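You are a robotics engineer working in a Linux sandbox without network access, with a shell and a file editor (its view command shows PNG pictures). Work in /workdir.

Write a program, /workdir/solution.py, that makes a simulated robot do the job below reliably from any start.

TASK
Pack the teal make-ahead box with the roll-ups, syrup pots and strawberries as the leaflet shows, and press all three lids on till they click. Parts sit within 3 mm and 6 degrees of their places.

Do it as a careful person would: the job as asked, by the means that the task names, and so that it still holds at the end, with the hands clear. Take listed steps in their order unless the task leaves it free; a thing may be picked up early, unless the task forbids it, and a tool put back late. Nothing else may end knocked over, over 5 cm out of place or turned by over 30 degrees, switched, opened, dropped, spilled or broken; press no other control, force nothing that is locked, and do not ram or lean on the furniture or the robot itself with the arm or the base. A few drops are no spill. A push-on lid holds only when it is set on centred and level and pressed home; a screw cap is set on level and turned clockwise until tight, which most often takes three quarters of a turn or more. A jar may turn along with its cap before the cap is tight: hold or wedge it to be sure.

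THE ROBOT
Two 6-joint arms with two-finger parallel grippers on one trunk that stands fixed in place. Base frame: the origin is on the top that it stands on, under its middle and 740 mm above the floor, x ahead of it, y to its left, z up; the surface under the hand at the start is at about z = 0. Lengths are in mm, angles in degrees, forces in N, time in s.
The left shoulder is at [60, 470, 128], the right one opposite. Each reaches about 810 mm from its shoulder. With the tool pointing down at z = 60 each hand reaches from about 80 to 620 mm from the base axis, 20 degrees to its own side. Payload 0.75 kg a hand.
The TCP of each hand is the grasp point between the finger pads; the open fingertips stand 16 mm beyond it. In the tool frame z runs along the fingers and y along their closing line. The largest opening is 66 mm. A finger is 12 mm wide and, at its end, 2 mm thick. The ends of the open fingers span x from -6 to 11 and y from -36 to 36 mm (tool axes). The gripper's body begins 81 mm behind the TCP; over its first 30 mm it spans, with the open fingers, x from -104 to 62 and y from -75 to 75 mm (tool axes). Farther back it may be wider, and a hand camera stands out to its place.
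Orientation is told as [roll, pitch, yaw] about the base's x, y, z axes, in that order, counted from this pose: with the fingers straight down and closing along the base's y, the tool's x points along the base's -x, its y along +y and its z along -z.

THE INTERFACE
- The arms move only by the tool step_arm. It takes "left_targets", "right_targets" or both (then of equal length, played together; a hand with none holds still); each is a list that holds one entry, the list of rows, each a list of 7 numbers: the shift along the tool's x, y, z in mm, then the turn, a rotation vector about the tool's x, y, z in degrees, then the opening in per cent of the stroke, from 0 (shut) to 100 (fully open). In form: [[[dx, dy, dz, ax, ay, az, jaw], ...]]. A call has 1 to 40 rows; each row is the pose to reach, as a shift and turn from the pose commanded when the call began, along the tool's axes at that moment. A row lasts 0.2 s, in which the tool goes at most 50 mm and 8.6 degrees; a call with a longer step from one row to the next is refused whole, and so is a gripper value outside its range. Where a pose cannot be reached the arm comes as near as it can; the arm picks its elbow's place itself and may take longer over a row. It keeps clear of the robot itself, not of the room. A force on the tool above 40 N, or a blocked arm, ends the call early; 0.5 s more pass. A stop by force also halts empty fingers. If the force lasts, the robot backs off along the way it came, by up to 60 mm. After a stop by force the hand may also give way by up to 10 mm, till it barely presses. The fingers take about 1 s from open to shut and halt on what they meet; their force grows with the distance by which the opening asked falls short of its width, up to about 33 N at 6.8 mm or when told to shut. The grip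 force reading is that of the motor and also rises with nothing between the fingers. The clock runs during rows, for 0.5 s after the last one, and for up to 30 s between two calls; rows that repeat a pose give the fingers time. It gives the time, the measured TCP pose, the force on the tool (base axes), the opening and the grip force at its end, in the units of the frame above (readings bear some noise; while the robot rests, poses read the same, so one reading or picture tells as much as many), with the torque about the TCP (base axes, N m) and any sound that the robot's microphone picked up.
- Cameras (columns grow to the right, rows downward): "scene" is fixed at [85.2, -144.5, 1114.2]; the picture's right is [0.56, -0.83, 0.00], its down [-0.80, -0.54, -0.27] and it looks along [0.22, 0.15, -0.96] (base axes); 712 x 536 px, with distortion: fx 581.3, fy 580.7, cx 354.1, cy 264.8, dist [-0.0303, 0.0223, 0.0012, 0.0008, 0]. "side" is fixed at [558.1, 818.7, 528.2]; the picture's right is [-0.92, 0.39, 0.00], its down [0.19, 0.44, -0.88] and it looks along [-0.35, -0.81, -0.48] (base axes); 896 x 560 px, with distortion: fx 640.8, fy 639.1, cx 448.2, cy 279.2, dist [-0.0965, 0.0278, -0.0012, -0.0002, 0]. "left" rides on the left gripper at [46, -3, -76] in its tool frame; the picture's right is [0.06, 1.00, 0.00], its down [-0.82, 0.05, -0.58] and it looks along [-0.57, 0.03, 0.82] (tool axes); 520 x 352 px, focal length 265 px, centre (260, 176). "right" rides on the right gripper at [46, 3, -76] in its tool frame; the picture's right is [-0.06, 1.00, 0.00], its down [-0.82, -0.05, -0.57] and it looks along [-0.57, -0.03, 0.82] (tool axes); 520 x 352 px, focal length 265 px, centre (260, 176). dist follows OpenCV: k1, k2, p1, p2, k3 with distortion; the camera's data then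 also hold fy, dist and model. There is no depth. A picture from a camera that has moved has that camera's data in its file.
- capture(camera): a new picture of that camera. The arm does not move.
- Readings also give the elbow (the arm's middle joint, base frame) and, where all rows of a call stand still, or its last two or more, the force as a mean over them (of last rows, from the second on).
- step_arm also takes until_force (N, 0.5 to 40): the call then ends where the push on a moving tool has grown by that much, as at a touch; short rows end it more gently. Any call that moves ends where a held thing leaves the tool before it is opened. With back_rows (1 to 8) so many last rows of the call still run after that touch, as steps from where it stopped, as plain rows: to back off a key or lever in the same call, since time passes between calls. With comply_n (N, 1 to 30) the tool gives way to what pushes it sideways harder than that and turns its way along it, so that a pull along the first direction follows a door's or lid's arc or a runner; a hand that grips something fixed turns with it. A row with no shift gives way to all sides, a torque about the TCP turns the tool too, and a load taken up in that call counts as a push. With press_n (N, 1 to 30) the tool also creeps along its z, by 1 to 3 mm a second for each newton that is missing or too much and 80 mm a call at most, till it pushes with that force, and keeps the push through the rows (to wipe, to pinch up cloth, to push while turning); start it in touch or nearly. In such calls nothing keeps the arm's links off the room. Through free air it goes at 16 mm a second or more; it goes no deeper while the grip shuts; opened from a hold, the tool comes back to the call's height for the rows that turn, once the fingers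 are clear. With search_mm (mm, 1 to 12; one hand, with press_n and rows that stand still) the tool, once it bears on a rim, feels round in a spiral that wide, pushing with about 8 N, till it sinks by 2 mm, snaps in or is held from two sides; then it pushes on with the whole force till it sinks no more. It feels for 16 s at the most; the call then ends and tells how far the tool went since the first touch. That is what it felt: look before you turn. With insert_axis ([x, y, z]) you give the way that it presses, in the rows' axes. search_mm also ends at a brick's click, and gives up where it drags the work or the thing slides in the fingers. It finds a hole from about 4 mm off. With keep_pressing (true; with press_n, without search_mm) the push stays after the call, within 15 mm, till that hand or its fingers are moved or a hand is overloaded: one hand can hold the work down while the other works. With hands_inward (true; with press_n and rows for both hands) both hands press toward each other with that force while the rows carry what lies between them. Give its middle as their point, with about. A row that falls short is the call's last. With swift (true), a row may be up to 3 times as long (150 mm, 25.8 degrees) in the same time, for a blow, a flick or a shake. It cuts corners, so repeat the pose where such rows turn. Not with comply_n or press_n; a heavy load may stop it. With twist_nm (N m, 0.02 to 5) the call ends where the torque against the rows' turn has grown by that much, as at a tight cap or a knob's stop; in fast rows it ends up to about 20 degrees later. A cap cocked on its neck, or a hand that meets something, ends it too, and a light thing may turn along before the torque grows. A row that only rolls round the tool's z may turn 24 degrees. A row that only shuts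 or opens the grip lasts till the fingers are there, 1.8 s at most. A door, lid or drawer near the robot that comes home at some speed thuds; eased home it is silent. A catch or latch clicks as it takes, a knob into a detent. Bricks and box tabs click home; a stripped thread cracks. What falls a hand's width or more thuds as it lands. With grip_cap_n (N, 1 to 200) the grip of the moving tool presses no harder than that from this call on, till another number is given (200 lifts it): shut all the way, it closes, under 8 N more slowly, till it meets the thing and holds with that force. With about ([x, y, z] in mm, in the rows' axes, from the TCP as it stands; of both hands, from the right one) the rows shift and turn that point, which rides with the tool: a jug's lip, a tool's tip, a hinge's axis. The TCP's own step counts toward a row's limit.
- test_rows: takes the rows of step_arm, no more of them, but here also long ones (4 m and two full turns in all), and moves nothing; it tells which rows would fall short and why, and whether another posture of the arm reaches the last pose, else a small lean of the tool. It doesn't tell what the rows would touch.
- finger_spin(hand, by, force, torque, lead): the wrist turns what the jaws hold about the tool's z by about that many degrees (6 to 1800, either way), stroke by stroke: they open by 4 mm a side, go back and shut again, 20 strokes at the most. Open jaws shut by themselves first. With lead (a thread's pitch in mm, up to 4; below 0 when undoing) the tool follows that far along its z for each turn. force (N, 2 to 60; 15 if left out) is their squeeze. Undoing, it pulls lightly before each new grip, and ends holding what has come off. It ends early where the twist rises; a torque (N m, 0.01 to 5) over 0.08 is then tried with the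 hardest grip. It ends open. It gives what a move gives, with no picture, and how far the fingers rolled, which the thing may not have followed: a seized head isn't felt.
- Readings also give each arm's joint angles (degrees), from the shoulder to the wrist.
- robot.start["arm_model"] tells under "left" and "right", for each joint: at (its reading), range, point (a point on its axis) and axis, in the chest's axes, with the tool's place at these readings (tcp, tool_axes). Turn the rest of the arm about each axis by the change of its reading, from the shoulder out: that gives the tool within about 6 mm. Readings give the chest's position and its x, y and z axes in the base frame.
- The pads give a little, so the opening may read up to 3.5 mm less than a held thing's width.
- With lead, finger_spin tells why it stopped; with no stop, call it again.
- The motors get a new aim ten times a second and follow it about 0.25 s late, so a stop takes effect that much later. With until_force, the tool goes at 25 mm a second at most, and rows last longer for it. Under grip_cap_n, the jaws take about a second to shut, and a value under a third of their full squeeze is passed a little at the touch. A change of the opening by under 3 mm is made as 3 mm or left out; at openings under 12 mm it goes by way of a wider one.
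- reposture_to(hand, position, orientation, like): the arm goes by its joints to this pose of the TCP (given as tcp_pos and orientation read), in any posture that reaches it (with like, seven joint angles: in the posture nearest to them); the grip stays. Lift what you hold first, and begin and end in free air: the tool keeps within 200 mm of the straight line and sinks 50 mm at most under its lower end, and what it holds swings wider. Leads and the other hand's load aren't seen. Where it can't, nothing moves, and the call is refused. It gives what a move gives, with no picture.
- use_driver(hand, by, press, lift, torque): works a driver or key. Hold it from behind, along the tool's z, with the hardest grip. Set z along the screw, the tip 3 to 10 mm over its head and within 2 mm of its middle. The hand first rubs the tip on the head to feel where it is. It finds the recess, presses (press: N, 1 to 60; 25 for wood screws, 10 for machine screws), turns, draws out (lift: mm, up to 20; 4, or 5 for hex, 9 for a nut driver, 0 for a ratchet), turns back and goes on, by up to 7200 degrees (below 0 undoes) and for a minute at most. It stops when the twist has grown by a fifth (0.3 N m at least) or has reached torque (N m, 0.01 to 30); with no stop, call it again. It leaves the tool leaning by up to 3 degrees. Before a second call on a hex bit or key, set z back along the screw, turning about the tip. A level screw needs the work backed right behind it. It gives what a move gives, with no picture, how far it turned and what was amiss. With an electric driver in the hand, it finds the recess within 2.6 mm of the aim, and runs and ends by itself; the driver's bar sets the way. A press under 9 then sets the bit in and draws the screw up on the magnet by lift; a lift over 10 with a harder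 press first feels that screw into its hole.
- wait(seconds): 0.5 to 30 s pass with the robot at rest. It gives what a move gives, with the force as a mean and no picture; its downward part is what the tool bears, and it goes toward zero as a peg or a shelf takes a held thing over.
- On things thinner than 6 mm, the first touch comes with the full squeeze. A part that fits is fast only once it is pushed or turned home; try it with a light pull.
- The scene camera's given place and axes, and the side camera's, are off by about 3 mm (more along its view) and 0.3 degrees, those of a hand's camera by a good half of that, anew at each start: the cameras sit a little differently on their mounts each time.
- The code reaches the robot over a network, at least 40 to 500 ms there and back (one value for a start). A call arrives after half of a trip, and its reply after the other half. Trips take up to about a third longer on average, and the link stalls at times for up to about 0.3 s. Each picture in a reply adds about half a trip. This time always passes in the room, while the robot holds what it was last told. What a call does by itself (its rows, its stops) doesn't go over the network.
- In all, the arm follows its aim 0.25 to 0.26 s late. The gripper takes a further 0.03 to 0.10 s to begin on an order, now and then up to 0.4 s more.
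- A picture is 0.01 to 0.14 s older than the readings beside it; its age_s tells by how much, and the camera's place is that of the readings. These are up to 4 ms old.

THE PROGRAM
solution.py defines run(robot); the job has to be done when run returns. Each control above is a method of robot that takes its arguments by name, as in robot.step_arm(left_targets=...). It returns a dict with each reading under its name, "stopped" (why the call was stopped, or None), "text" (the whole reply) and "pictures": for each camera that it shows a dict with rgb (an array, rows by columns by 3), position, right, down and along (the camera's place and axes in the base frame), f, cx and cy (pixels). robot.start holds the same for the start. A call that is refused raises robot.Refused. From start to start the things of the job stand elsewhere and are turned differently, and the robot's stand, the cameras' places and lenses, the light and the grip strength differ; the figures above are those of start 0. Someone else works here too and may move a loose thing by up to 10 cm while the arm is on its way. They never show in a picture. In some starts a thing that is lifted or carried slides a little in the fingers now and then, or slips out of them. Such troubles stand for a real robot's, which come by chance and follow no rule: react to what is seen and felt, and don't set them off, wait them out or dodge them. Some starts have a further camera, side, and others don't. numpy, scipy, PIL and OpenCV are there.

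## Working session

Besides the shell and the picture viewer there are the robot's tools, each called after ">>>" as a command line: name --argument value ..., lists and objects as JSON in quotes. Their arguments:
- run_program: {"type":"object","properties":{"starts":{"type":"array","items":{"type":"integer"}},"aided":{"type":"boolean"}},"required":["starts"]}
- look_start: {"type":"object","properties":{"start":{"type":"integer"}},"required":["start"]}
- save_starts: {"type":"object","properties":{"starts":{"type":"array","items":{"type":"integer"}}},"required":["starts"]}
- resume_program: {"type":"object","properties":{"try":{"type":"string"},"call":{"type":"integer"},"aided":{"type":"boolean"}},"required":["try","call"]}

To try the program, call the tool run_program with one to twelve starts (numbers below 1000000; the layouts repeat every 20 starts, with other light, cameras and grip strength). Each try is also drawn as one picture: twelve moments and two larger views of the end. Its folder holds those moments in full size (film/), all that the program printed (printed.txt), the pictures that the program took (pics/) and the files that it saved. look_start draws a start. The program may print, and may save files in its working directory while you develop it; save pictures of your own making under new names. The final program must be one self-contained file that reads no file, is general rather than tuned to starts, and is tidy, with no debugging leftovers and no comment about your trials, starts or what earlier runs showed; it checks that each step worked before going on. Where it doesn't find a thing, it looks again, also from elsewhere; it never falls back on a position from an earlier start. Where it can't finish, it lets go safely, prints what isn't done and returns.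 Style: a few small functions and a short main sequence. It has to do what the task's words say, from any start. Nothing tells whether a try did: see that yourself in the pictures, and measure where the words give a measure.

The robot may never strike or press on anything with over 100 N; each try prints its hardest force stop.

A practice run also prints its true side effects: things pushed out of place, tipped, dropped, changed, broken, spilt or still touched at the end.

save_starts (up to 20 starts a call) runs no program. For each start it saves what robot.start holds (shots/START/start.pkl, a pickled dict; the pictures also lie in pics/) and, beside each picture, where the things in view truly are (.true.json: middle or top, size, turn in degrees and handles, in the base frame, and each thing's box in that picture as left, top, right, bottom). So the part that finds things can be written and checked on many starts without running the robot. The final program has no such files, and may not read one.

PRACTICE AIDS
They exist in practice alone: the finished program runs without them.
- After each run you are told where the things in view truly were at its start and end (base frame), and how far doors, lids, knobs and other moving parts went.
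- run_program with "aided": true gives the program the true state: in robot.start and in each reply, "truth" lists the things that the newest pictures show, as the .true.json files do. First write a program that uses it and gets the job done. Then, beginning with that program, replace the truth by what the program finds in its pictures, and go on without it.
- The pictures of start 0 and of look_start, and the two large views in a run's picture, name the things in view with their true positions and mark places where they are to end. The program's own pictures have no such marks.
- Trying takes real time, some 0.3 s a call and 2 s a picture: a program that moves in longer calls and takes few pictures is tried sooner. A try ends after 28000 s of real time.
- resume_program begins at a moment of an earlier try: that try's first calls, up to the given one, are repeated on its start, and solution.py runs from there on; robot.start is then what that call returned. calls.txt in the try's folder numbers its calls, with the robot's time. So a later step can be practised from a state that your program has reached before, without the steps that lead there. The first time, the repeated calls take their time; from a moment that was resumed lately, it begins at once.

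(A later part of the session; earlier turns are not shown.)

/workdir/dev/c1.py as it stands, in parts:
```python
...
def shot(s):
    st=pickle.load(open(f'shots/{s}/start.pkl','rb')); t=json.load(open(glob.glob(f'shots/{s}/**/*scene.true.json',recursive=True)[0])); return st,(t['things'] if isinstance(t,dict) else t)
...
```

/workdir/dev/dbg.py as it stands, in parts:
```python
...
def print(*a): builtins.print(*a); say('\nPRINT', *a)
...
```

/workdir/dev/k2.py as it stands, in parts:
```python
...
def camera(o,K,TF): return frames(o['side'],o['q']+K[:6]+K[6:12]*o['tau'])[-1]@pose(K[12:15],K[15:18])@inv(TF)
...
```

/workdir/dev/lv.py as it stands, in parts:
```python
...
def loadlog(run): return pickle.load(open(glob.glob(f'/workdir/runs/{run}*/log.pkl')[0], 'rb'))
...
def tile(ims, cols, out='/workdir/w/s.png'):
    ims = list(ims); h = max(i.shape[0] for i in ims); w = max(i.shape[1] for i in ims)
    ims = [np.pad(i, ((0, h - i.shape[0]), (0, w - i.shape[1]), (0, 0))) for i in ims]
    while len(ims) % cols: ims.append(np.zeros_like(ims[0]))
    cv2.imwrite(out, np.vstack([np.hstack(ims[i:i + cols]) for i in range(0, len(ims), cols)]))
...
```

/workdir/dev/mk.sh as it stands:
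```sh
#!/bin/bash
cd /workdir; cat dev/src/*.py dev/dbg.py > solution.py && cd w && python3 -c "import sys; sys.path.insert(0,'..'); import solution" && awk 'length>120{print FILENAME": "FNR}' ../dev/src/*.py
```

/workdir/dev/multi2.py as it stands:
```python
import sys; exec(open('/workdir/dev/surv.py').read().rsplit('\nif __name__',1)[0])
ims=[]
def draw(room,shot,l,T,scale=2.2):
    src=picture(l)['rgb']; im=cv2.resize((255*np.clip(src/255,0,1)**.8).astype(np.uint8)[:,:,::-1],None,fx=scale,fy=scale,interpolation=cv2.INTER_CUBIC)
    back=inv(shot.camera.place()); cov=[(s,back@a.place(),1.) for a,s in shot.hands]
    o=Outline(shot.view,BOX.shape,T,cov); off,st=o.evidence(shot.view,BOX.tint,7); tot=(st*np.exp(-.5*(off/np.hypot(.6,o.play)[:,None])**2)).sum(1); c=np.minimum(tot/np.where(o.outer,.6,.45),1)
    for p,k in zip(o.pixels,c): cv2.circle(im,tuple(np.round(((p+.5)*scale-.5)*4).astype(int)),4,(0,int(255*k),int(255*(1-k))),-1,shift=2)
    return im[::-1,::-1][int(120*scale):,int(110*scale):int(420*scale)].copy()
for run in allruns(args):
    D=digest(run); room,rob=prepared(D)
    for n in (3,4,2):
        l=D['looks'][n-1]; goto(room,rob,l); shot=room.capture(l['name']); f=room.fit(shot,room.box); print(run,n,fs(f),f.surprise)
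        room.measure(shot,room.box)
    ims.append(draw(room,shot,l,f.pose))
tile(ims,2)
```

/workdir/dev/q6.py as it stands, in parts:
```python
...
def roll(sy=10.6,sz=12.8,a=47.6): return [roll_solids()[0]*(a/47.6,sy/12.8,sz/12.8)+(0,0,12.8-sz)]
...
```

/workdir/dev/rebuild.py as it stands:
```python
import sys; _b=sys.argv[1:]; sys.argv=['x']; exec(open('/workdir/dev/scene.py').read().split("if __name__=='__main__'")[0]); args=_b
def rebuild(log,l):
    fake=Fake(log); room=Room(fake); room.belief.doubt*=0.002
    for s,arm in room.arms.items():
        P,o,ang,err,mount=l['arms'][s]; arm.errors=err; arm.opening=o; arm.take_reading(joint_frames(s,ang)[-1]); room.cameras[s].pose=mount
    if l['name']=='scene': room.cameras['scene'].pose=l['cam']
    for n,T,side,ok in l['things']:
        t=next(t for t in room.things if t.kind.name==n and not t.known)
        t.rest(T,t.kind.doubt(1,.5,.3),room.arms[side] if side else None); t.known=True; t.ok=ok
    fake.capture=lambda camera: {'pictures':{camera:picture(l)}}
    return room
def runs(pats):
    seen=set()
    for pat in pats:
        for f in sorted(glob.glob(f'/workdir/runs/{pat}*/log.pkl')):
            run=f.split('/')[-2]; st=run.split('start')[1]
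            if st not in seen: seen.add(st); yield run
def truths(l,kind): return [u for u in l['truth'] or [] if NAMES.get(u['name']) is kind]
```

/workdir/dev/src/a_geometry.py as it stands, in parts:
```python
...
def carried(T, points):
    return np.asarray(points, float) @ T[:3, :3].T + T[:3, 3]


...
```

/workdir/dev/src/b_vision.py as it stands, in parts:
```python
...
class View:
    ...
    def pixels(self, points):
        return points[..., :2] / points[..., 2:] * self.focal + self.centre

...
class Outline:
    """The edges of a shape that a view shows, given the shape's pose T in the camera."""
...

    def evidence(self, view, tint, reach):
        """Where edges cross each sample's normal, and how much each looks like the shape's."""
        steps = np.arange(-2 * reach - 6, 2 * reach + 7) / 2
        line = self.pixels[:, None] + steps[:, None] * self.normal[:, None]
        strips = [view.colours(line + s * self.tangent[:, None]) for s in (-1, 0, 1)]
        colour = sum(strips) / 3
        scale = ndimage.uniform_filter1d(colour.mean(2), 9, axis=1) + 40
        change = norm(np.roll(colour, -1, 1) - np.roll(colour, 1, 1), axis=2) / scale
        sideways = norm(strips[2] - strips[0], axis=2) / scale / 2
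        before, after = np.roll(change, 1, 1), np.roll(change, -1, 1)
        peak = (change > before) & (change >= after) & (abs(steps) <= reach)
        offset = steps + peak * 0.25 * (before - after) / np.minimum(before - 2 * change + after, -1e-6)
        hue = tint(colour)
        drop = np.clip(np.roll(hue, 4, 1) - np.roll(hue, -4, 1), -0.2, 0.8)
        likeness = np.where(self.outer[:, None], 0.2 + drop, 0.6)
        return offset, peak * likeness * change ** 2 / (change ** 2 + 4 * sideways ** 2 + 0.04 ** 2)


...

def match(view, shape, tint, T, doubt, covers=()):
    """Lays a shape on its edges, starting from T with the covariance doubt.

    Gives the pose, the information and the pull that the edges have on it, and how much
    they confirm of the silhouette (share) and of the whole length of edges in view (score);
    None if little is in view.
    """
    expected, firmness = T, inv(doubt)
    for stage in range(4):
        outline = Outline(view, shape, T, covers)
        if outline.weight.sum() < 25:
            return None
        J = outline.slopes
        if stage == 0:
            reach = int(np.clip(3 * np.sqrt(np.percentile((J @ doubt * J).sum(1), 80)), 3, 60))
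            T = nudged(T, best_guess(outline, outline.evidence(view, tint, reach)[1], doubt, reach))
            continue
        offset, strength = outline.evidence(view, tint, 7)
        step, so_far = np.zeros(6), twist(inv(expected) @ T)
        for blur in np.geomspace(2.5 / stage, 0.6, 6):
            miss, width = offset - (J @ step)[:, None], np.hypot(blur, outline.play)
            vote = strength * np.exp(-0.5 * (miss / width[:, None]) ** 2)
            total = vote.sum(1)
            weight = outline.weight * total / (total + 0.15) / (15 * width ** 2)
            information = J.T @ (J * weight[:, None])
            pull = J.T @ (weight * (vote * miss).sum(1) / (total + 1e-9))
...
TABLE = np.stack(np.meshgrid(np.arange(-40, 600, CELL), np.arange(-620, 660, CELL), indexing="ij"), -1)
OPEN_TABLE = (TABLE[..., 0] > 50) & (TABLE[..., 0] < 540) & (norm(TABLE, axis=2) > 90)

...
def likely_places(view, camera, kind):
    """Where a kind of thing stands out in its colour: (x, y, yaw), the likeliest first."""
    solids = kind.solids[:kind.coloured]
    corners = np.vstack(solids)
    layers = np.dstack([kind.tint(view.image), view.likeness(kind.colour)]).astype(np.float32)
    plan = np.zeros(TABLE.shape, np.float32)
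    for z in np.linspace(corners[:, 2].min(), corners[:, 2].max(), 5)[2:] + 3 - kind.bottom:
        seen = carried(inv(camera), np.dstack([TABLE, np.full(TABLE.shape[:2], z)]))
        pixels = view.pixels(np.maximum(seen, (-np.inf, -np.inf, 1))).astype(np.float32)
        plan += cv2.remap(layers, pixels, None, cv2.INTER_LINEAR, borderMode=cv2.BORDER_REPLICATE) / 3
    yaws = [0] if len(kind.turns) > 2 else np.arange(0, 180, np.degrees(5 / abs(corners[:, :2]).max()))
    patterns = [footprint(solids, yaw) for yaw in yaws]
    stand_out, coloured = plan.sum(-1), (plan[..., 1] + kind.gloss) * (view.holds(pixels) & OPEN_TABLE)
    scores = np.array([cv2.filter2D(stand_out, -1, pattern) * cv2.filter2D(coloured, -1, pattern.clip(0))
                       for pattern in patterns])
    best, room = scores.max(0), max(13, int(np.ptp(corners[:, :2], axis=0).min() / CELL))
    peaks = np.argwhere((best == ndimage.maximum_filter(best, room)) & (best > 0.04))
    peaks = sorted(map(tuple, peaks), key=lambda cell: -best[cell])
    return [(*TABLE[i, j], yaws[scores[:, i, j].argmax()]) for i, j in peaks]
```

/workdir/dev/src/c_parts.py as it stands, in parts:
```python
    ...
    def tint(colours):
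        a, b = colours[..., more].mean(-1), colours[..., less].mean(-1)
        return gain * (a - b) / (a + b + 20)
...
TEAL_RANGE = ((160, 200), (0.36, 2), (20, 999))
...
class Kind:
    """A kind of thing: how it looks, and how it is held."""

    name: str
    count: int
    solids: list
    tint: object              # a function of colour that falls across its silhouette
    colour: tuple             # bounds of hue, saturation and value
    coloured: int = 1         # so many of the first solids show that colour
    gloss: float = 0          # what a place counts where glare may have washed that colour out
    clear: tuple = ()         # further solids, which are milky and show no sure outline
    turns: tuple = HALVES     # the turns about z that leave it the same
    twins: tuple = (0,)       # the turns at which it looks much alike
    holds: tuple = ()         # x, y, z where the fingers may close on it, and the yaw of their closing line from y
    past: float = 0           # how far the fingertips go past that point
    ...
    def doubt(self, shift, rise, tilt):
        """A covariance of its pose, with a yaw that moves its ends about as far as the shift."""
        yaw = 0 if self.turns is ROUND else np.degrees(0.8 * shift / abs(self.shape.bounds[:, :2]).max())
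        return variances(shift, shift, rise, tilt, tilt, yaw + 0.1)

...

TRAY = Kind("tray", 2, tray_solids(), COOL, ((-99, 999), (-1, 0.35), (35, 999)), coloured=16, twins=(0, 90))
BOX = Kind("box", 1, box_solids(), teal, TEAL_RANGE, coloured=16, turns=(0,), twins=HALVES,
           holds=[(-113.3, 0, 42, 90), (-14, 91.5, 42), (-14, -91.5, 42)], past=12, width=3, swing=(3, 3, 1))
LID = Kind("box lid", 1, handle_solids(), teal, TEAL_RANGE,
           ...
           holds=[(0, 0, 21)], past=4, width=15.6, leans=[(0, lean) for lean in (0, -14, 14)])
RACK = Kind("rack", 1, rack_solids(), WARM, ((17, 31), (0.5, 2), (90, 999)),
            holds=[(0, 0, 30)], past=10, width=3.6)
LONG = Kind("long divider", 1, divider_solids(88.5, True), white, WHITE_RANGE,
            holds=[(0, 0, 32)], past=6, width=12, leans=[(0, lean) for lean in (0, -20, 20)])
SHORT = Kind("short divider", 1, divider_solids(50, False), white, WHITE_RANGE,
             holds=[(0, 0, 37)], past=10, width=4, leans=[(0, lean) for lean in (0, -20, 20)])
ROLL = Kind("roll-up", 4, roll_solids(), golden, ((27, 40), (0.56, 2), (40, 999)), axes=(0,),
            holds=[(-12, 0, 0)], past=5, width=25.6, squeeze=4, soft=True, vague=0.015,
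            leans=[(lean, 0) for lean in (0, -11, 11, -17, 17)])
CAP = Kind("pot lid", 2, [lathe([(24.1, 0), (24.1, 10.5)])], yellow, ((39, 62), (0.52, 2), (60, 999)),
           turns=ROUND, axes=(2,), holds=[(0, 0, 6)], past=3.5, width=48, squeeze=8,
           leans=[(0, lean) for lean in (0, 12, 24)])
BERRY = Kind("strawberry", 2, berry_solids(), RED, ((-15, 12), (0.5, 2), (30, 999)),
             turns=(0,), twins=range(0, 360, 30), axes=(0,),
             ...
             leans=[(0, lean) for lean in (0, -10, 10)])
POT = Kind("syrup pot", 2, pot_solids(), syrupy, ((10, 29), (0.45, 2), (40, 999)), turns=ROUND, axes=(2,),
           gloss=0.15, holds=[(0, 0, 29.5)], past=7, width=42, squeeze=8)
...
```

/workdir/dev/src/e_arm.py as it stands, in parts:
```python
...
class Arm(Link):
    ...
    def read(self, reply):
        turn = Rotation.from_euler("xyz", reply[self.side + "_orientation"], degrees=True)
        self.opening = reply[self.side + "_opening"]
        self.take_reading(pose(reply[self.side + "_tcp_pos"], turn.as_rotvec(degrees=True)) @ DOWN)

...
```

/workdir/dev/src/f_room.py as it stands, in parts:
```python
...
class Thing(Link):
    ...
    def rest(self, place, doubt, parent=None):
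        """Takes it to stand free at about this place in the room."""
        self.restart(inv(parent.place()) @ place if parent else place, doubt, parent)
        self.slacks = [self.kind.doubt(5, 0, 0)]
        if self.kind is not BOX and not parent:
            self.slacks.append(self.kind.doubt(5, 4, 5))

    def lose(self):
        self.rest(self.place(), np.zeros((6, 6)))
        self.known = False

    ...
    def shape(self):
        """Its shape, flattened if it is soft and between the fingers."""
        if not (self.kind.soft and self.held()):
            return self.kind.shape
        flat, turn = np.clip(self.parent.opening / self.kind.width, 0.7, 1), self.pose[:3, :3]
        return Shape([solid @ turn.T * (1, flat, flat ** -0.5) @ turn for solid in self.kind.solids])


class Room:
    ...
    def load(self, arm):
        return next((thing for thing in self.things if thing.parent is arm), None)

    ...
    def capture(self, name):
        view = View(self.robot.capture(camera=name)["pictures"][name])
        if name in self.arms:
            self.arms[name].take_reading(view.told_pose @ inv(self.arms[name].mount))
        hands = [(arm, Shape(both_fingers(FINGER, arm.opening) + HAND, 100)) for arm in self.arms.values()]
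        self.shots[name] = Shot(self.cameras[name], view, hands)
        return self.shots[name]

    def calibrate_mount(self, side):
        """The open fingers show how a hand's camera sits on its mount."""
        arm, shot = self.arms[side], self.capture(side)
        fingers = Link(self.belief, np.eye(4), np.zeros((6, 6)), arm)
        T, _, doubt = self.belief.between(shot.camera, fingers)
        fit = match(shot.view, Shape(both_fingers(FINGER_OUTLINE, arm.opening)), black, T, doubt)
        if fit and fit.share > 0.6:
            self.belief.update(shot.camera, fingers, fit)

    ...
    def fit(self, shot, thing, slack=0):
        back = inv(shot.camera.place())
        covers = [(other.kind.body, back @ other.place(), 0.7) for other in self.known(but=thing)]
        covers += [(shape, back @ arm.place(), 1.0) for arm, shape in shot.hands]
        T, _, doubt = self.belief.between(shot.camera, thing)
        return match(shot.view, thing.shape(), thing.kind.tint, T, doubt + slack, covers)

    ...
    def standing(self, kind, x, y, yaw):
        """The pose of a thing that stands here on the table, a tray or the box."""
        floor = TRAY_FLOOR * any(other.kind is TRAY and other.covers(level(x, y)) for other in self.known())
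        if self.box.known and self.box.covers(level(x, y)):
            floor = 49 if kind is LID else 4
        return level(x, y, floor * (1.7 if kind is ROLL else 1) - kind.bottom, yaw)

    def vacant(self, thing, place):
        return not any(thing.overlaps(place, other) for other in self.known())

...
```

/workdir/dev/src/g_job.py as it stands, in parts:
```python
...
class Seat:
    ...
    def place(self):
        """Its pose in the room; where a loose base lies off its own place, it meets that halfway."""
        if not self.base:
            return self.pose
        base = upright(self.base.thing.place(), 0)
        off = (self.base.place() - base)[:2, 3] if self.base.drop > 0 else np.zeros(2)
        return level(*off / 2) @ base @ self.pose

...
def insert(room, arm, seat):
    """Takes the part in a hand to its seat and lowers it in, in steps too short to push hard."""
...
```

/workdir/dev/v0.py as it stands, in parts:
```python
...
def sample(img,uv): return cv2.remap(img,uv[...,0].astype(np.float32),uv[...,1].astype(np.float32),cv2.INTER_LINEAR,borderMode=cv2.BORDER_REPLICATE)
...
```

View /workdir/w/s.png

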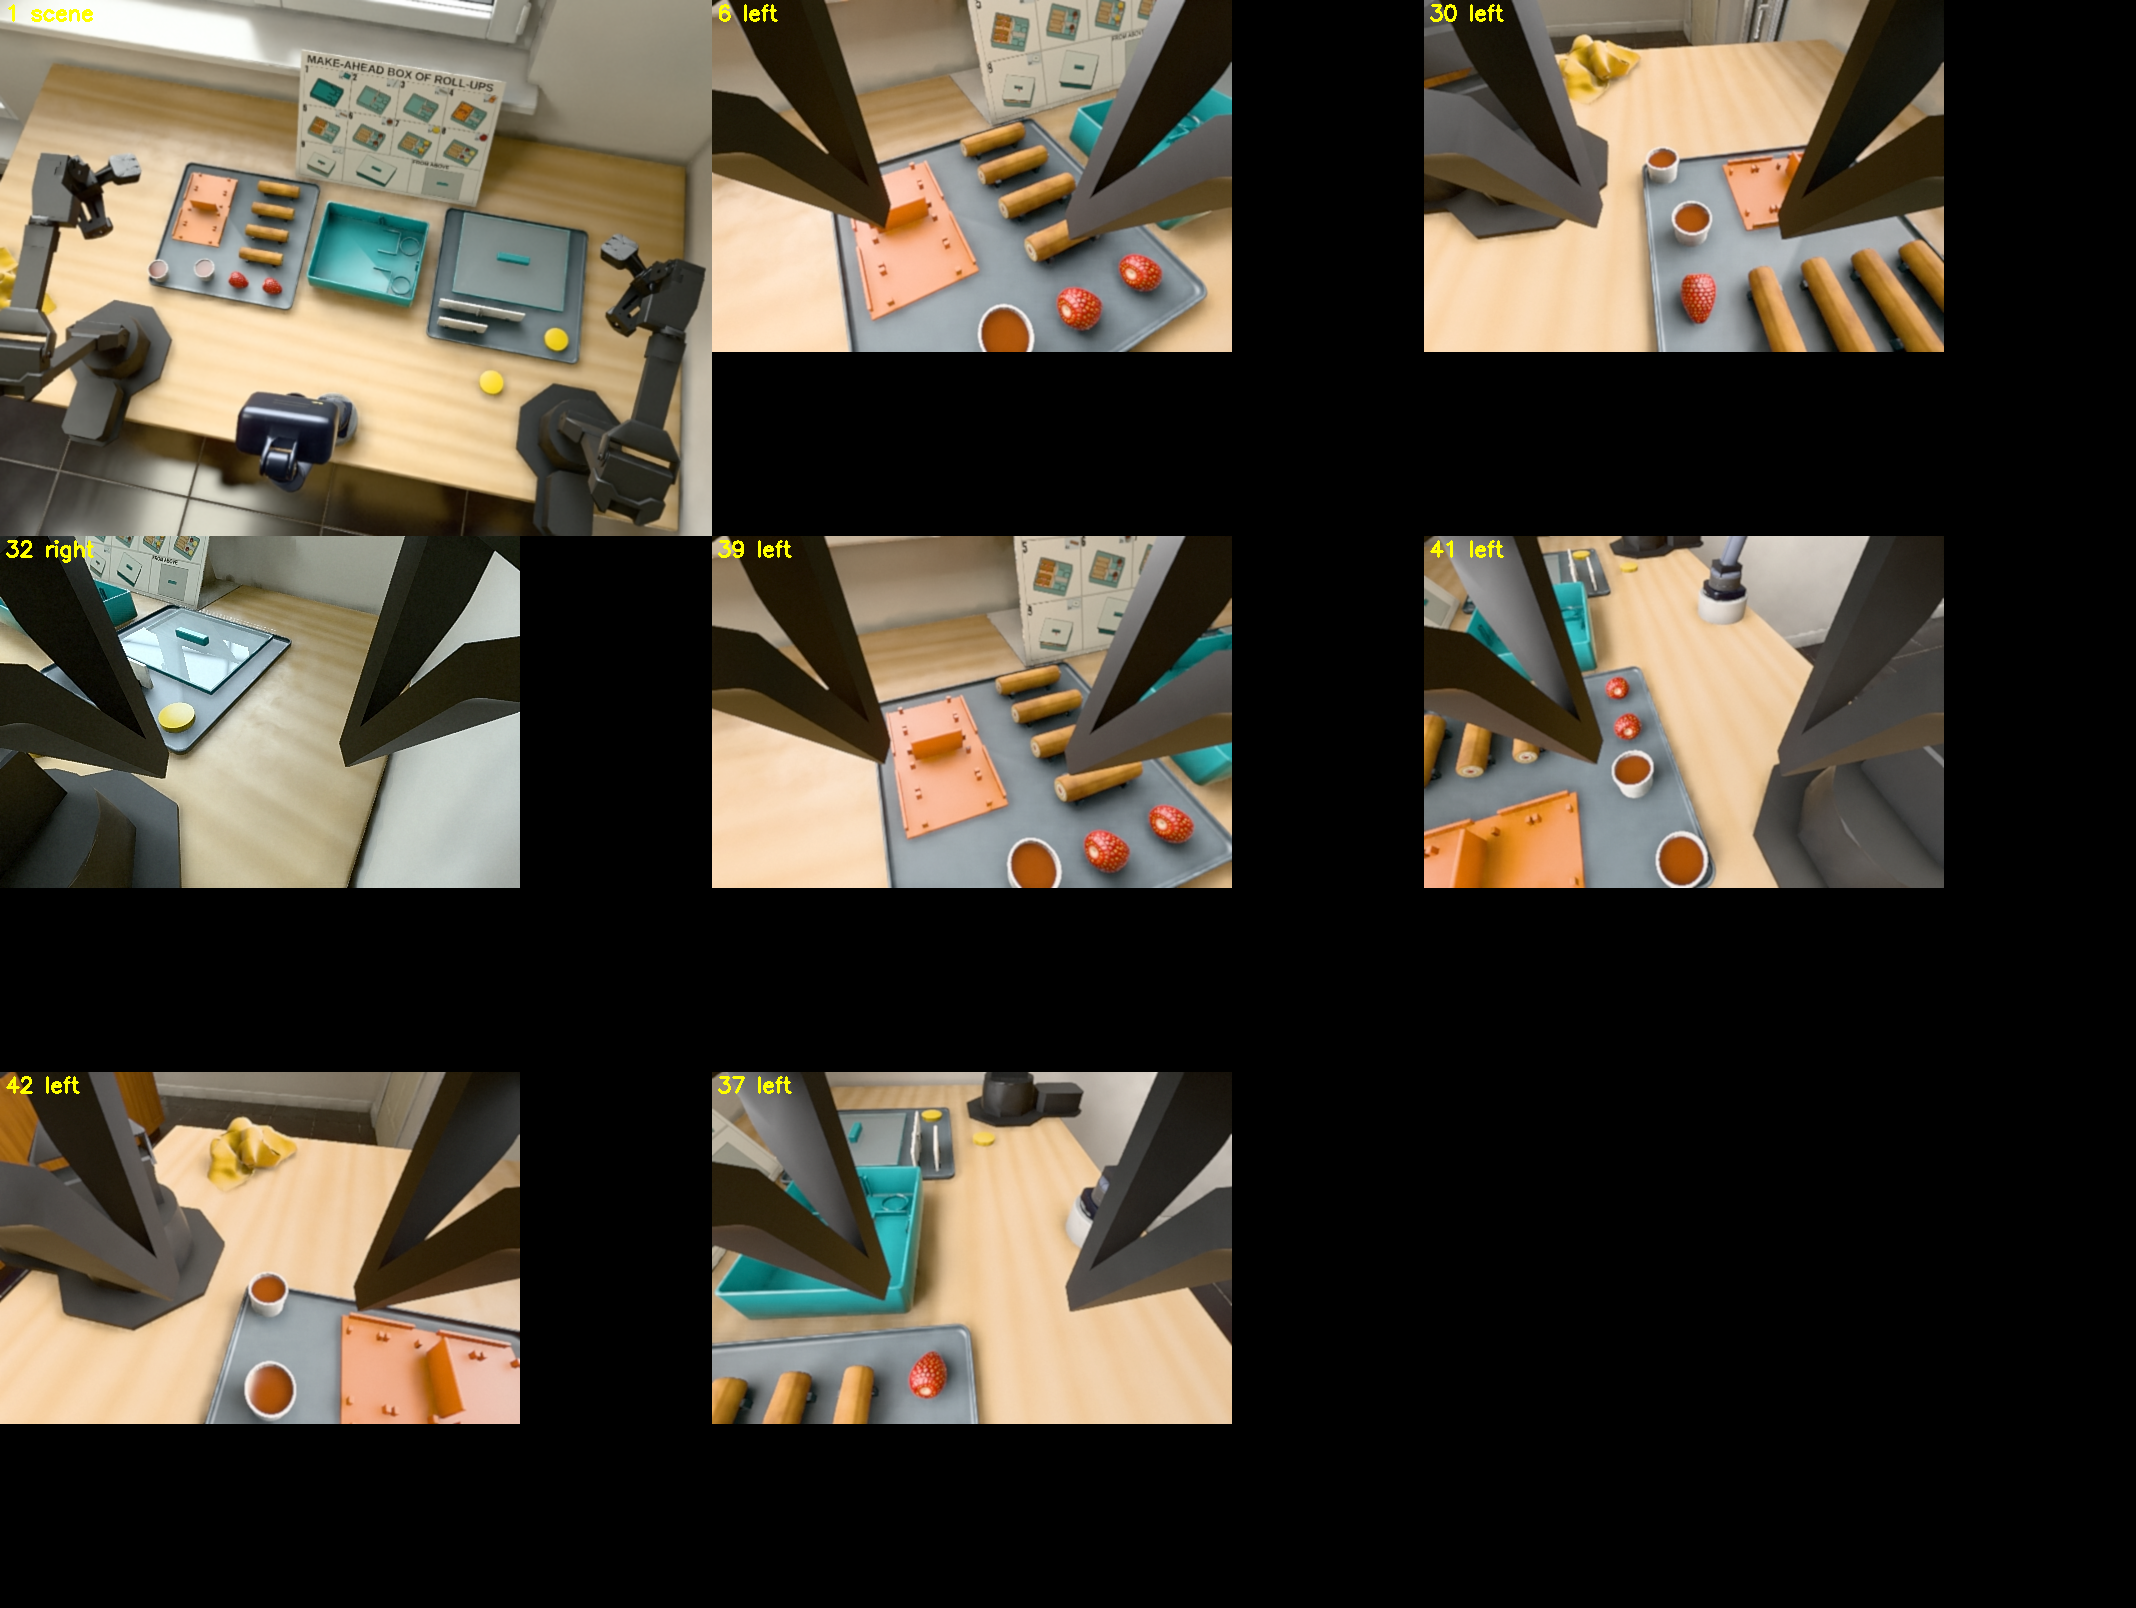

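```bash
cd /workdir && cat > dev/why.py <<'EOF'
"""why.py RUN kind looks: candidates and fits for a kind in logged looks"""
exec(open('/workdir/dev/rebuild.py').read())
log=loadlog(args[0]); L={l['n']:l for l in log if l['kind']=='look'}; kind=KIND[args[1]]; ims=[]
for n in map(int,args[2].split(',')):
    l=L[n]; room=rebuild(log,l); shot=room.capture(l['name']); cam=shot.camera.place()
    for t in room.things:
        if t.kind is kind: t.lose(); thing=t
    P=likely_places(shot.view,cam,kind)
    for u in truths(l,kind):
        d=[norm(np.array(p[:2])-u['centre'][:2]) for p in P]; k=int(np.argmin(d)) if d else -1
        s=f"look {n} true {u['centre']} rank {k}/{len(P)} d {d[k] if d else 0:.0f}"
        for name,g in (('cand',room.standing(kind,*P[k])),('true',room.standing(kind,*u['centre'][:2],u['yaw']))):
            thing.rest(g,kind.doubt(5,.4,.2)); f=room.fit(shot,thing)
            s+=f" | {name} "+('-' if f is None else '%.2f/%.2f len %.0f at %s'%(f.share,f.score,f.length,(cam@f.pose)[:3,3].round(0)))
            if f and name=='cand':
                v=shot.view; o=Outline(v,kind.shape,f.pose); c=v.pixels(carried(f.pose,kind.shape.bounds.mean(0))); r=max(25,abs(o.pixels-c).max()*1.4); z=150/r
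                M=np.array([[z,0,150-z*c[0]],[0,z,150-z*c[1]]]); im=cv2.warpAffine(np.clip(v.image,0,255).astype(np.uint8)[:,:,::-1],M,(300,300),flags=cv2.INTER_CUBIC); ims.append(im.copy())
                off,st=o.evidence(v,kind.tint,7); tot=(st*np.exp(-.5*(off/np.hypot(.6,o.play)[:,None])**2)).sum(1); cc=np.minimum(tot/np.where(o.outer,.6,.45),1)
                for p,q in zip(o.pixels,cc): cv2.circle(im,tuple(np.round((M@[*p,1])*4).astype(int)),6,(0,int(255*q),int(255*(1-q))),-1,shift=2)
                ims.append(im)
        print(s)
tile(ims,4)
EOF
python3 dev/why.py 029_start43 "syrup pot" 1,30,41,42
```

```text
look 1 true [239.0, 432.0, 21.0] rank 38/104 d 4 | cand 0.51/0.64 len 95 at [242. 434.   4.] | true 0.56/0.65 len 98 at [242. 433.   4.]
look 1 true [260.0, 335.0, 21.0] rank 45/104 d 6 | cand 0.67/0.71 len 97 at [263. 337.   4.] | true 0.66/0.68 len 97 at [261. 336.   4.]
look 30 true [239.0, 432.0, 21.0] rank 9/26 d 9 | cand 0.34/0.40 len 141 at [245. 436.   5.] | true 0.34/0.40 len 141 at [245. 436.   5.]
look 30 true [260.0, 335.0, 21.0] rank 8/26 d 7 | cand 0.87/0.69 len 181 at [266. 338.   4.] | true 0.88/0.68 len 181 at [266. 338.   4.]
look 41 true [239.0, 432.0, 21.0] rank 8/42 d 4 | cand 0.93/0.78 len 249 at [244. 433.   5.] | true 0.93/0.78 len 251 at [244. 433.   5.]
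look 41 true [260.0, 335.0, 21.0] rank 4/42 d 7 | cand 0.89/0.67 len 183 at [265. 335.   4.] | true 0.91/0.68 len 184 at [265. 335.   4.]
look 42 true [239.0, 432.0, 21.0] rank 7/24 d 9 | cand 0.54/0.49 len 181 at [244. 433.   4.] | true 0.50/0.47 len 181 at [244. 433.   4.]
look 42 true [260.0, 335.0, 21.0] rank 2/24 d 4 | cand 0.96/0.79 len 273 at [265. 336.   5.] | true 0.96/0.80 len 273 at [265. 336.   5.]
```

View /workdir/w/s.png

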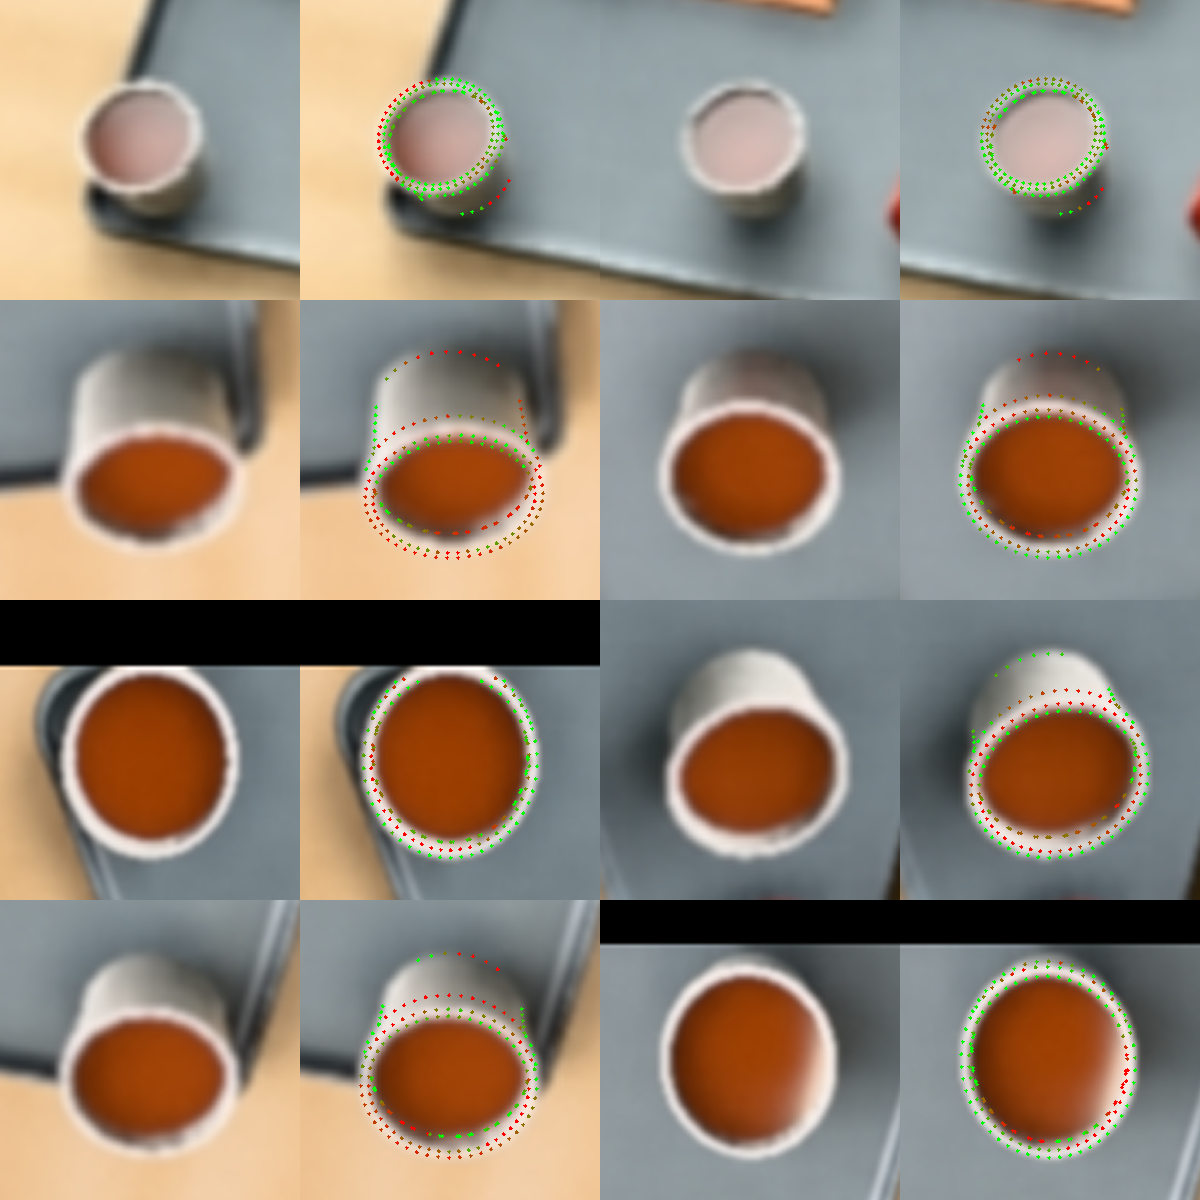

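```bash
cd /workdir && cat dev/recall.py | head -50; cat dev/seen.py | head -40; ls w/*.pkl
```

```text
"""recall.py build | test : hand-camera search of things taken out of the belief"""
exec(open('/workdir/dev/rebuild.py').read())
import random, time, collections
if args[0]=='build':
    random.seed(0); cases=[]
    for run in runs(args[1:]):
        log=loadlog(run); L=[l for l in log if l['kind']=='look' and l['name']!='scene' and l['n']>9 and not any(t[2]==l['name'] for t in l['things'])]
        small=[log[0],next(l for l in log if l['kind']=='capture' and l['camera']=='scene')]
        for kind in KINDS[1:]:
            good=[]; away=[]
            for l in L:
                v=None; room=None
                for u in truths(l,kind):
                    c=carried(inv(l['cam']),u['centre']); 
                    if c[2]<1: continue
                    px=c[:2]/c[2]*265+(260,176); B=[t[1] for t in l['things'] if t[0]=='box']
                    inbox=kind is not BOX and B and (abs(carried(inv(B[0]),u['centre'])[:2])<(115,93)).all()
                    if 170<norm(c)<400 and abs(px[0]-260)<75 and 25<px[1]<290 and not inbox and u['centre'][2]<35: good.append((l,u))
                if not truths(l,kind): away.append((l,None))
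            for l,u in random.sample(good,min(2,len(good)))+random.sample(away,min(1,len(away))): cases.append((run,small,l,kind.name,u))
    pickle.dump(cases,open('/workdir/w/recall.pkl','wb')); print(collections.Counter((c[3],c[4] is None) for c in cases))
else:
    cases=pickle.load(open('/workdir/w/recall.pkl','rb')); R=collections.defaultdict(collections.Counter); bad=[]; t0=time.time()
    for a in args[1:]:
        if '=' in a: exec(a)
    only=[a for a in args[1:] if '=' not in a]
    for i,(run,small,l,name,u) in enumerate(cases):
        if only and name not in only: continue
        kind=KIND[name]; room=rebuild(small,l); mine=[t for t in room.things if t.kind is kind]
        if u:
            near=[t for t in mine if t.known and norm(t.place()[:2,3]-u['centre'][:2])<25]
            t=near[0] if near else next((t for t in mine if not t.known),None)
        else: t=mine[0]
        if t is None or t.held(): continue
        if kind is BOX and any(o.known and o is not t and o.kind is not TRAY and t.covers(o.place()) for o in room.things): continue
        t.origin=t.place() if i%2 and kind is not BOX else None
        t.lose(); shot=room.capture(l['name']); room.seek(shot,t)
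        def right(u): return norm(t.place()[:2,3]-u['centre'][:2])<20 and (kind.turns is ROUND or abs(wrap(heading(t.place())-u['yaw'],360/len(kind.turns)))<15)
        r=('ok' if any(map(right,truths(l,kind))) else 'WRONG') if t.known else 'missed' if u else 'none'
        R[name][r]+=1
        if r in('missed','WRONG'): bad.append((i,run,l['n'],name,r,t.place()[:3,3].round().tolist() if t.known else '',u and u['centre']))
    for n,c in R.items(): print(n,dict(c))
    for b in bad: print(b)
    print(time.time()-t0)
"""seen.py build PREFIX.. | test [exec..] : share/score of present and displaced things"""
exec(open('/workdir/dev/rebuild.py').read())
import random, collections
if args[0]=='build':
    random.seed(1); cases=[]
    for run in runs(args[1:]):
        log=loadlog(run); small=[log[0],next(l for l in log if l['kind']=='capture' and l['camera']=='scene')]
        L=[l for l in log if l['kind']=='look' and l['name']!='scene' and l['n']>9 and l['truth']]
        for kind in KINDS[1:]:
            good=[]
            for l in L:
                for k,(n,T,side,ok) in enumerate(l['things']):
                    if n!=kind.name or side: continue
                    c=carried(inv(l['cam']),carried(T,kind.shape.bounds.mean(0))); px=c[:2]/c[2]*265+(260,176)
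                    tr=[u for u in truths(l,kind) if norm(u['centre'][:2]-T[:2,3])<15]
                    if tr and c[2]>0 and norm(c)<260 and abs(px[0]-260)<50 and 60<px[1]<290 and not any(t[2]==l['name'] for t in l['things']): good.append((l,k))
            for l,k in random.sample(good,min(5 if kind in (POT,LONG,SHORT) else 2,len(good))): cases.append((run,small,l,k))
    pickle.dump(cases,open('/workdir/w/seen.pkl','wb')); print(len(cases))
else:
    cases=pickle.load(open('/workdir/w/seen.pkl','rb')); R=collections.defaultdict(list); only=[a for a in args[1:] if '=' not in a]
    for a in args[1:]:
        if '=' in a: exec(a)
    rng=np.random.default_rng(0)
    for i,(run,small,l,k) in enumerate(cases):
        name=l['things'][k][0]
        if only and name not in only: continue
        room=rebuild(small,l); shot=room.capture(l['name']); T=l['things'][k][1]
        t=next(t for t in room.things if t.known and t.kind.name==name and np.allclose(t.place(),T,atol=1e-6))
        f=room.fit(shot,t,t.kind.doubt(2,0,0))
        inbox=t is not room.box and room.box.covers(T)
        if f: R[name,'here',inbox].append((f.share,f.score,i))
        a=rng.uniform(0,6.28); d=rng.uniform(30,60); t.rest(pose((d*np.cos(a),d*np.sin(a),0))@T@level(yaw=rng.uniform(-20,20)),t.kind.doubt(1,.5,.3))
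        f=room.fit(shot,t,t.kind.doubt(5,0,0))
        t.known=False; t.origin=T
        if f and norm((inv(T)@shot.camera.place()@f.pose)[1,3])>15 and room.vacant(t,shot.camera.place()@f.pose): R[name,'gone',inbox].append((f.share,f.score,i))
    for key in sorted(R):
        A=np.array(R[key]); q=[0,5,20,50] if key[1]=='here' else [100,95,80,50]
        print('%-14s %s %-5s n=%3d'%(*key,len(A)),'share',np.percentile(A[:,0],q),'score',np.percentile(A[:,1],q),'mean',np.percentile(A[:,:2].mean(1),q), A[A[:,:2].mean(1).argsort()[:3] if key[1]=='here' else A[:,:2].mean(1).argsort()[-3:],2].astype(int))
w/T12.pkl
w/box12.pkl
w/cases.pkl
w/fits_004.pkl
w/fits_006.pkl
w/fits_008.pkl
w/fits_010.pkl
w/fits_016.pkl
w/holds.pkl
w/kin12.pkl
w/kin12b.pkl
w/kin13.pkl
w/kin13b.pkl
w/lag3.pkl
w/log.pkl
w/recall.pkl
w/rollcol.pkl
w/rolls.pkl
w/seen.pkl
```

```bash
cd /workdir && cat > w/e2.py <<'EOF'
import sys; sys.path.insert(0,'/workdir/dev'); from ed import *
sub('b_','''        hue = tint(colour)
        drop = np.clip(np.roll(hue, 4, 1) - np.roll(hue, -4, 1), -0.2, 0.8)
''','''        hues = np.array([tint(colour) for tint in tints])
        drop = np.clip((np.roll(hues, 4, 2) - np.roll(hues, -4, 2)).max(0), -0.2, 0.8)
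''')
sub('b_','def evidence(self, view, tint, reach)','def evidence(self, view, tints, reach)')
sub('b_','def match(view, shape, tint, T','def match(view, shape, tints, T')
sub('b_','outline.evidence(view, tint, reach)','outline.evidence(view, tints, reach)')
sub('b_','outline.evidence(view, tint, 7)','outline.evidence(view, tints, 7)')
sub('b_','kind.tint(view.image)','kind.tints[0](view.image)')
sub('b_','(TABLE[..., 0] > 50) & (TABLE[..., 0] < 540) & (norm(TABLE, axis=2) > 90)','(TABLE[..., 0] < 540) & (norm(TABLE, axis=2) > 130)')
sub('c_','    tint: object              # a function of colour that falls across its silhouette','    tints: list               # functions of colour, one of which falls across its silhouette')
for a in ('COOL, ((-99','teal, TEAL_RANGE, coloured','teal, TEAL_RANGE,\n','WARM, ((17','golden, ((27','yellow, ((39','RED, ((-15','syrupy, ((10'):
    n,r=a.split(',',1); sub('c_',', '+a,', ['+n+'],'+r)
sub('c_','True), white,','True), [white],'); sub('c_','False), white,','False), [white],')
sub('f_','arm.opening)), black,','arm.opening)), [black],'); sub('f_','thing.kind.tint, T','thing.kind.tints, T')
EOF
python3 w/e2.py && dev/mk.sh; sed -i 's/kind\.tint,/kind.tints,/; s/BOX\.tint,/BOX.tints,/' dev/why.py dev/multi2.py
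cat > dev/pots.py <<'EOF'
"""pots.py build PREFIX.. | test exec.. : search for a pot"""
exec(open('/workdir/dev/rebuild.py').read())
import random, collections
if args[0]=='build':
    random.seed(0); cases=[]
    for run in runs(args[1:]):
        log=loadlog(run); small=[log[0],next(l for l in log if l['kind']=='capture' and l['camera']=='scene')]; good=[]
        for l in log:
            if l['kind']!='look' or not l['truth'] or any(t[2] for t in l['things']): continue
            B=[t[1] for t in l['things'] if t[0]=='box']
            for u in truths(l,POT):
                if B and (abs(carried(inv(B[0]),u['centre'])[:2])<(115,93)).all(): continue
                if l['name']=='scene':
                    if l['n']==1: cases.append((run,small,l,u))
                    continue
                c=carried(inv(l['cam']),u['centre']); px=c[:2]/c[2]*265+(260,176)
                if c[2]>0 and 200<norm(c)<420 and (abs(px[0]-260)<70 and 30<px[1]<300 or 30<px[1]<95 and 30<px[0]<490): good.append((run,small,l,u))
        edge=[g for g in good if g[3]['centre'][1]%50 not in (10,35)]
        cases+=random.sample(good,min(1,len(good)))+random.sample(edge,min(3,len(edge)))
    pickle.dump(cases,open('/workdir/w/pots.pkl','wb')); print(len(cases))
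else:
    cases=pickle.load(open('/workdir/w/pots.pkl','rb')); rooms=[]
    for run,small,l,u in cases:
        room=rebuild(small,l); shot=room.capture(l['name']); mine=[t for t in room.things if t.kind is POT]
        near=[t for t in mine if t.known and norm(t.place()[:2,3]-u['centre'][:2])<25]; t=near[0] if near else next((t for t in mine if not t.known),None)
        if t: t.lose(); rooms.append((run,l,u,room,shot,t))
    for variant in args[1:]:
        exec(variant); R=collections.defaultdict(list)
        for i,(run,l,u,room,shot,t) in enumerate(rooms):
            cam=shot.camera.place(); P=[room.standing(POT,*p) for p in likely_places(shot.view,cam,POT)]; P=[p for p in P if room.vacant(t,p)]
            d=[norm(p[:2,3]-u['centre'][:2]) for p in P]; k=next((k for k,x in enumerate(d) if x<16),99)
            def sc(g):
                t.rest(g,POT.doubt(5,.4,.2)); f=room.fit(shot,t); return max(f.share,f.score) if f else 0
            s=sc(P[k] if k<99 else room.standing(POT,*u['centre'][:2],0))
            false=max([sc(p) for p in P[:4] if min(norm(p[:2,3]-v['centre'][:2]) for v in truths(l,POT))>30],default=0) if 'FALSE' in variant else 0
            R[l['name']=='scene'].append((k,s,false,i))
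        print(variant)
        for key in R:
            A=np.array(R[key]); print('  ','scene' if key else 'hand ',len(A),'rank<1,3,12: %.2f %.2f %.2f'%tuple((A[:,0]<x).mean() for x in (1,3,12)),'score pct 2,10,25,50',np.percentile(A[:,1],[2,10,25,50]),'false 90,98,100',np.percentile(A[:,2],[90,98,100]),flush=True)
EOF
python3 dev/pots.py build 029 028 027 026 025 024 023 && export OMP_NUM_THREADS=1 && (python3 dev/pots.py test "FALSE=1;POT.tints=[syrupy]" "FALSE=1;POT.tints=[RED,syrupy,lambda c:1.7*white(c)]" > w/o1.txt & python3 dev/pots.py test "FALSE=1;POT.tints=[WARM,syrupy,lambda c:1.7*white(c)]" "FALSE=1;POT.tints=[lambda c:2*RED(c),lambda c:2*white(c)]" > w/o2.txt; wait; cat w/o1.txt w/o2.txt)
```

```text
168
FALSE=1;POT.tints=[syrupy]
   scene 76 rank<1,3,12: 0.75 0.87 0.92 score pct 2,10,25,50 [0.32 0.57 0.62 0.75] false 90,98,100 [0.32 0.41 0.43]
   hand  92 rank<1,3,12: 0.83 0.90 0.98 score pct 2,10,25,50 [0.57 0.78 0.92 0.97] false 90,98,100 [0.28 0.41 0.47]
FALSE=1;POT.tints=[RED,syrupy,lambda c:1.7*white(c)]
   scene 76 rank<1,3,12: 0.80 0.86 0.88 score pct 2,10,25,50 [0.47 0.62 0.7  0.78] false 90,98,100 [0.33 0.4  0.41]
   hand  92 rank<1,3,12: 0.89 0.90 0.91 score pct 2,10,25,50 [0.62 0.81 0.91 0.96] false 90,98,100 [0.22 0.44 0.45]
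FALSE=1;POT.tints=[WARM,syrupy,lambda c:1.7*white(c)]
   scene 76 rank<1,3,12: 0.80 0.86 0.88 score pct 2,10,25,50 [0.57 0.66 0.73 0.81] false 90,98,100 [0.67 0.69 0.69]
   hand  92 rank<1,3,12: 0.90 0.91 0.96 score pct 2,10,25,50 [0.64 0.81 0.91 0.96] false 90,98,100 [0.4  0.54 0.56]
FALSE=1;POT.tints=[lambda c:2*RED(c),lambda c:2*white(c)]
   scene 76 rank<1,3,12: 0.80 0.86 0.88 score pct 2,10,25,50 [0.57 0.67 0.72 0.81] false 90,98,100 [0.35 0.43 0.43]
   hand  92 rank<1,3,12: 0.90 0.92 0.98 score pct 2,10,25,50 [0.68 0.81 0.91 0.96] false 90,98,100 [0.22 0.44 0.5 ]
```

```bash
cd /workdir && export OMP_NUM_THREADS=1 && sed -i "s/^        print(variant)/        print(variant,[(rooms[i][0],k) for k,s,f,i in R[True] if k>=12])/" dev/pots.py && (python3 dev/pots.py test "POT.tints=[lambda c:2*RED(c),lambda c:2*white(c)]" "POT.gloss=.5" "POT.gloss=.15;POT.tints=[lambda c:np.minimum(6*RED(c),1.5),lambda c:2*white(c)]" "POT.gloss=.5" > w/o1.txt & (python3 dev/seen.py test "syrup pot"; python3 dev/seen.py test "syrup pot" "POT.tints=[lambda c:2*RED(c),lambda c:2*white(c)]"; python3 dev/seen.py test "syrup pot" "POT.tints=[lambda c:np.minimum(6*RED(c),1.5),lambda c:2*white(c)]") > w/o2.txt; wait; cat w/o1.txt w/o2.txt)
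```

```text
POT.tints=[lambda c:2*RED(c),lambda c:2*white(c)] [('029_start43', 12), ('029_start43', 15), ('028_start48', 14), ('028_start48', 16), ('026_start19', 99), ('026_start19', 99), ('025_start4', 99), ('025_start6', 99), ('025_start6', 99)]
   scene 76 rank<1,3,12: 0.80 0.86 0.88 score pct 2,10,25,50 [0.57 0.67 0.72 0.81] false 90,98,100 [0. 0. 0.]
   hand  92 rank<1,3,12: 0.90 0.92 0.98 score pct 2,10,25,50 [0.68 0.81 0.91 0.96] false 90,98,100 [0. 0. 0.]
POT.gloss=.5 [('029_start43', 13), ('029_start43', 15), ('028_start48', 13), ('026_start19', 99), ('026_start19', 99), ('025_start4', 99), ('025_start6', 42), ('025_start6', 48)]
   scene 76 rank<1,3,12: 0.80 0.87 0.89 score pct 2,10,25,50 [0.57 0.67 0.72 0.81] false 90,98,100 [0. 0. 0.]
   hand  92 rank<1,3,12: 0.90 0.92 0.98 score pct 2,10,25,50 [0.68 0.81 0.91 0.96] false 90,98,100 [0. 0. 0.]
POT.gloss=.15;POT.tints=[lambda c:np.minimum(6*RED(c),1.5),lambda c:2*white(c)] [('029_start43', 13), ('029_start43', 14), ('028_start48', 12), ('026_start19', 99), ('026_start19', 99), ('025_start6', 30), ('025_start6', 41)]
   scene 76 rank<1,3,12: 0.83 0.88 0.91 score pct 2,10,25,50 [0.63 0.7  0.8  0.88] false 90,98,100 [0. 0. 0.]
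   hand  92 rank<1,3,12: 0.90 0.92 0.98 score pct 2,10,25,50 [0.68 0.85 0.93 0.97] false 90,98,100 [0. 0. 0.]
POT.gloss=.5 [('029_start43', 12), ('028_start48', 12), ('026_start19', 99), ('026_start19', 99), ('026_start5', 13), ('025_start6', 25), ('025_start6', 36)]
   scene 76 rank<1,3,12: 0.80 0.86 0.91 score pct 2,10,25,50 [0.66 0.7  0.8  0.88] false 90,98,100 [0. 0. 0.]
   hand  92 rank<1,3,12: 0.84 0.92 0.98 score pct 2,10,25,50 [0.68 0.85 0.93 0.97] false 90,98,100 [0. 0. 0.]
syrup pot      gone False n= 36 share [0.28 0.21 0.12 0.07] score [0.28 0.2  0.14 0.1 ] mean [0.28 0.2  0.12 0.08] [394 205  46]
syrup pot      gone True  n= 46 share [0.48 0.33 0.2  0.11] score [0.53 0.28 0.19 0.16] mean [0.5  0.31 0.19 0.14] [452 317 397]
syrup pot      here False n= 43 share [0.4  0.42 0.93 0.98] score [0.63 0.64 0.88 0.93] mean [0.51 0.53 0.92 0.95] [47 46 44]
syrup pot      here True  n= 26 share [0.91 0.93 0.97 0.98] score [0.79 0.85 0.89 0.92] mean [0.89 0.91 0.92 0.94] [423 584 503]
syrup pot      gone False n= 36 share [0.32 0.23 0.14 0.08] score [0.29 0.2  0.15 0.1 ] mean [0.3  0.22 0.15 0.09] [394 205  46]
syrup pot      gone True  n= 47 share [0.6  0.32 0.21 0.1 ] score [0.6  0.27 0.22 0.17] mean [0.6  0.29 0.21 0.14] [128 452 397]
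syrup pot      here False n= 43 share [0.51 0.52 0.93 0.98] score [0.69 0.69 0.88 0.93] mean [0.6  0.61 0.92 0.95] [47 43 46]
syrup pot      here True  n= 26 share [0.9  0.92 0.96 0.97] score [0.78 0.85 0.88 0.92] mean [0.87 0.89 0.92 0.94] [423 557 584]
syrup pot      gone False n= 36 share [0.32 0.22 0.14 0.09] score [0.29 0.2  0.15 0.11] mean [0.31 0.21 0.15 0.1 ] [394 205  46]
syrup pot      gone True  n= 45 share [0.74 0.4  0.23 0.14] score [0.62 0.28 0.24 0.18] mean [0.68 0.34 0.23 0.15] [452 317 397]
syrup pot      here False n= 43 share [0.51 0.52 0.93 0.98] score [0.69 0.7  0.88 0.93] mean [0.6  0.61 0.92 0.95] [43 46 45]
syrup pot      here True  n= 26 share [0.91 0.94 0.97 0.98] score [0.79 0.85 0.89 0.92] mean [0.89 0.91 0.92 0.95] [423 584 503]
```

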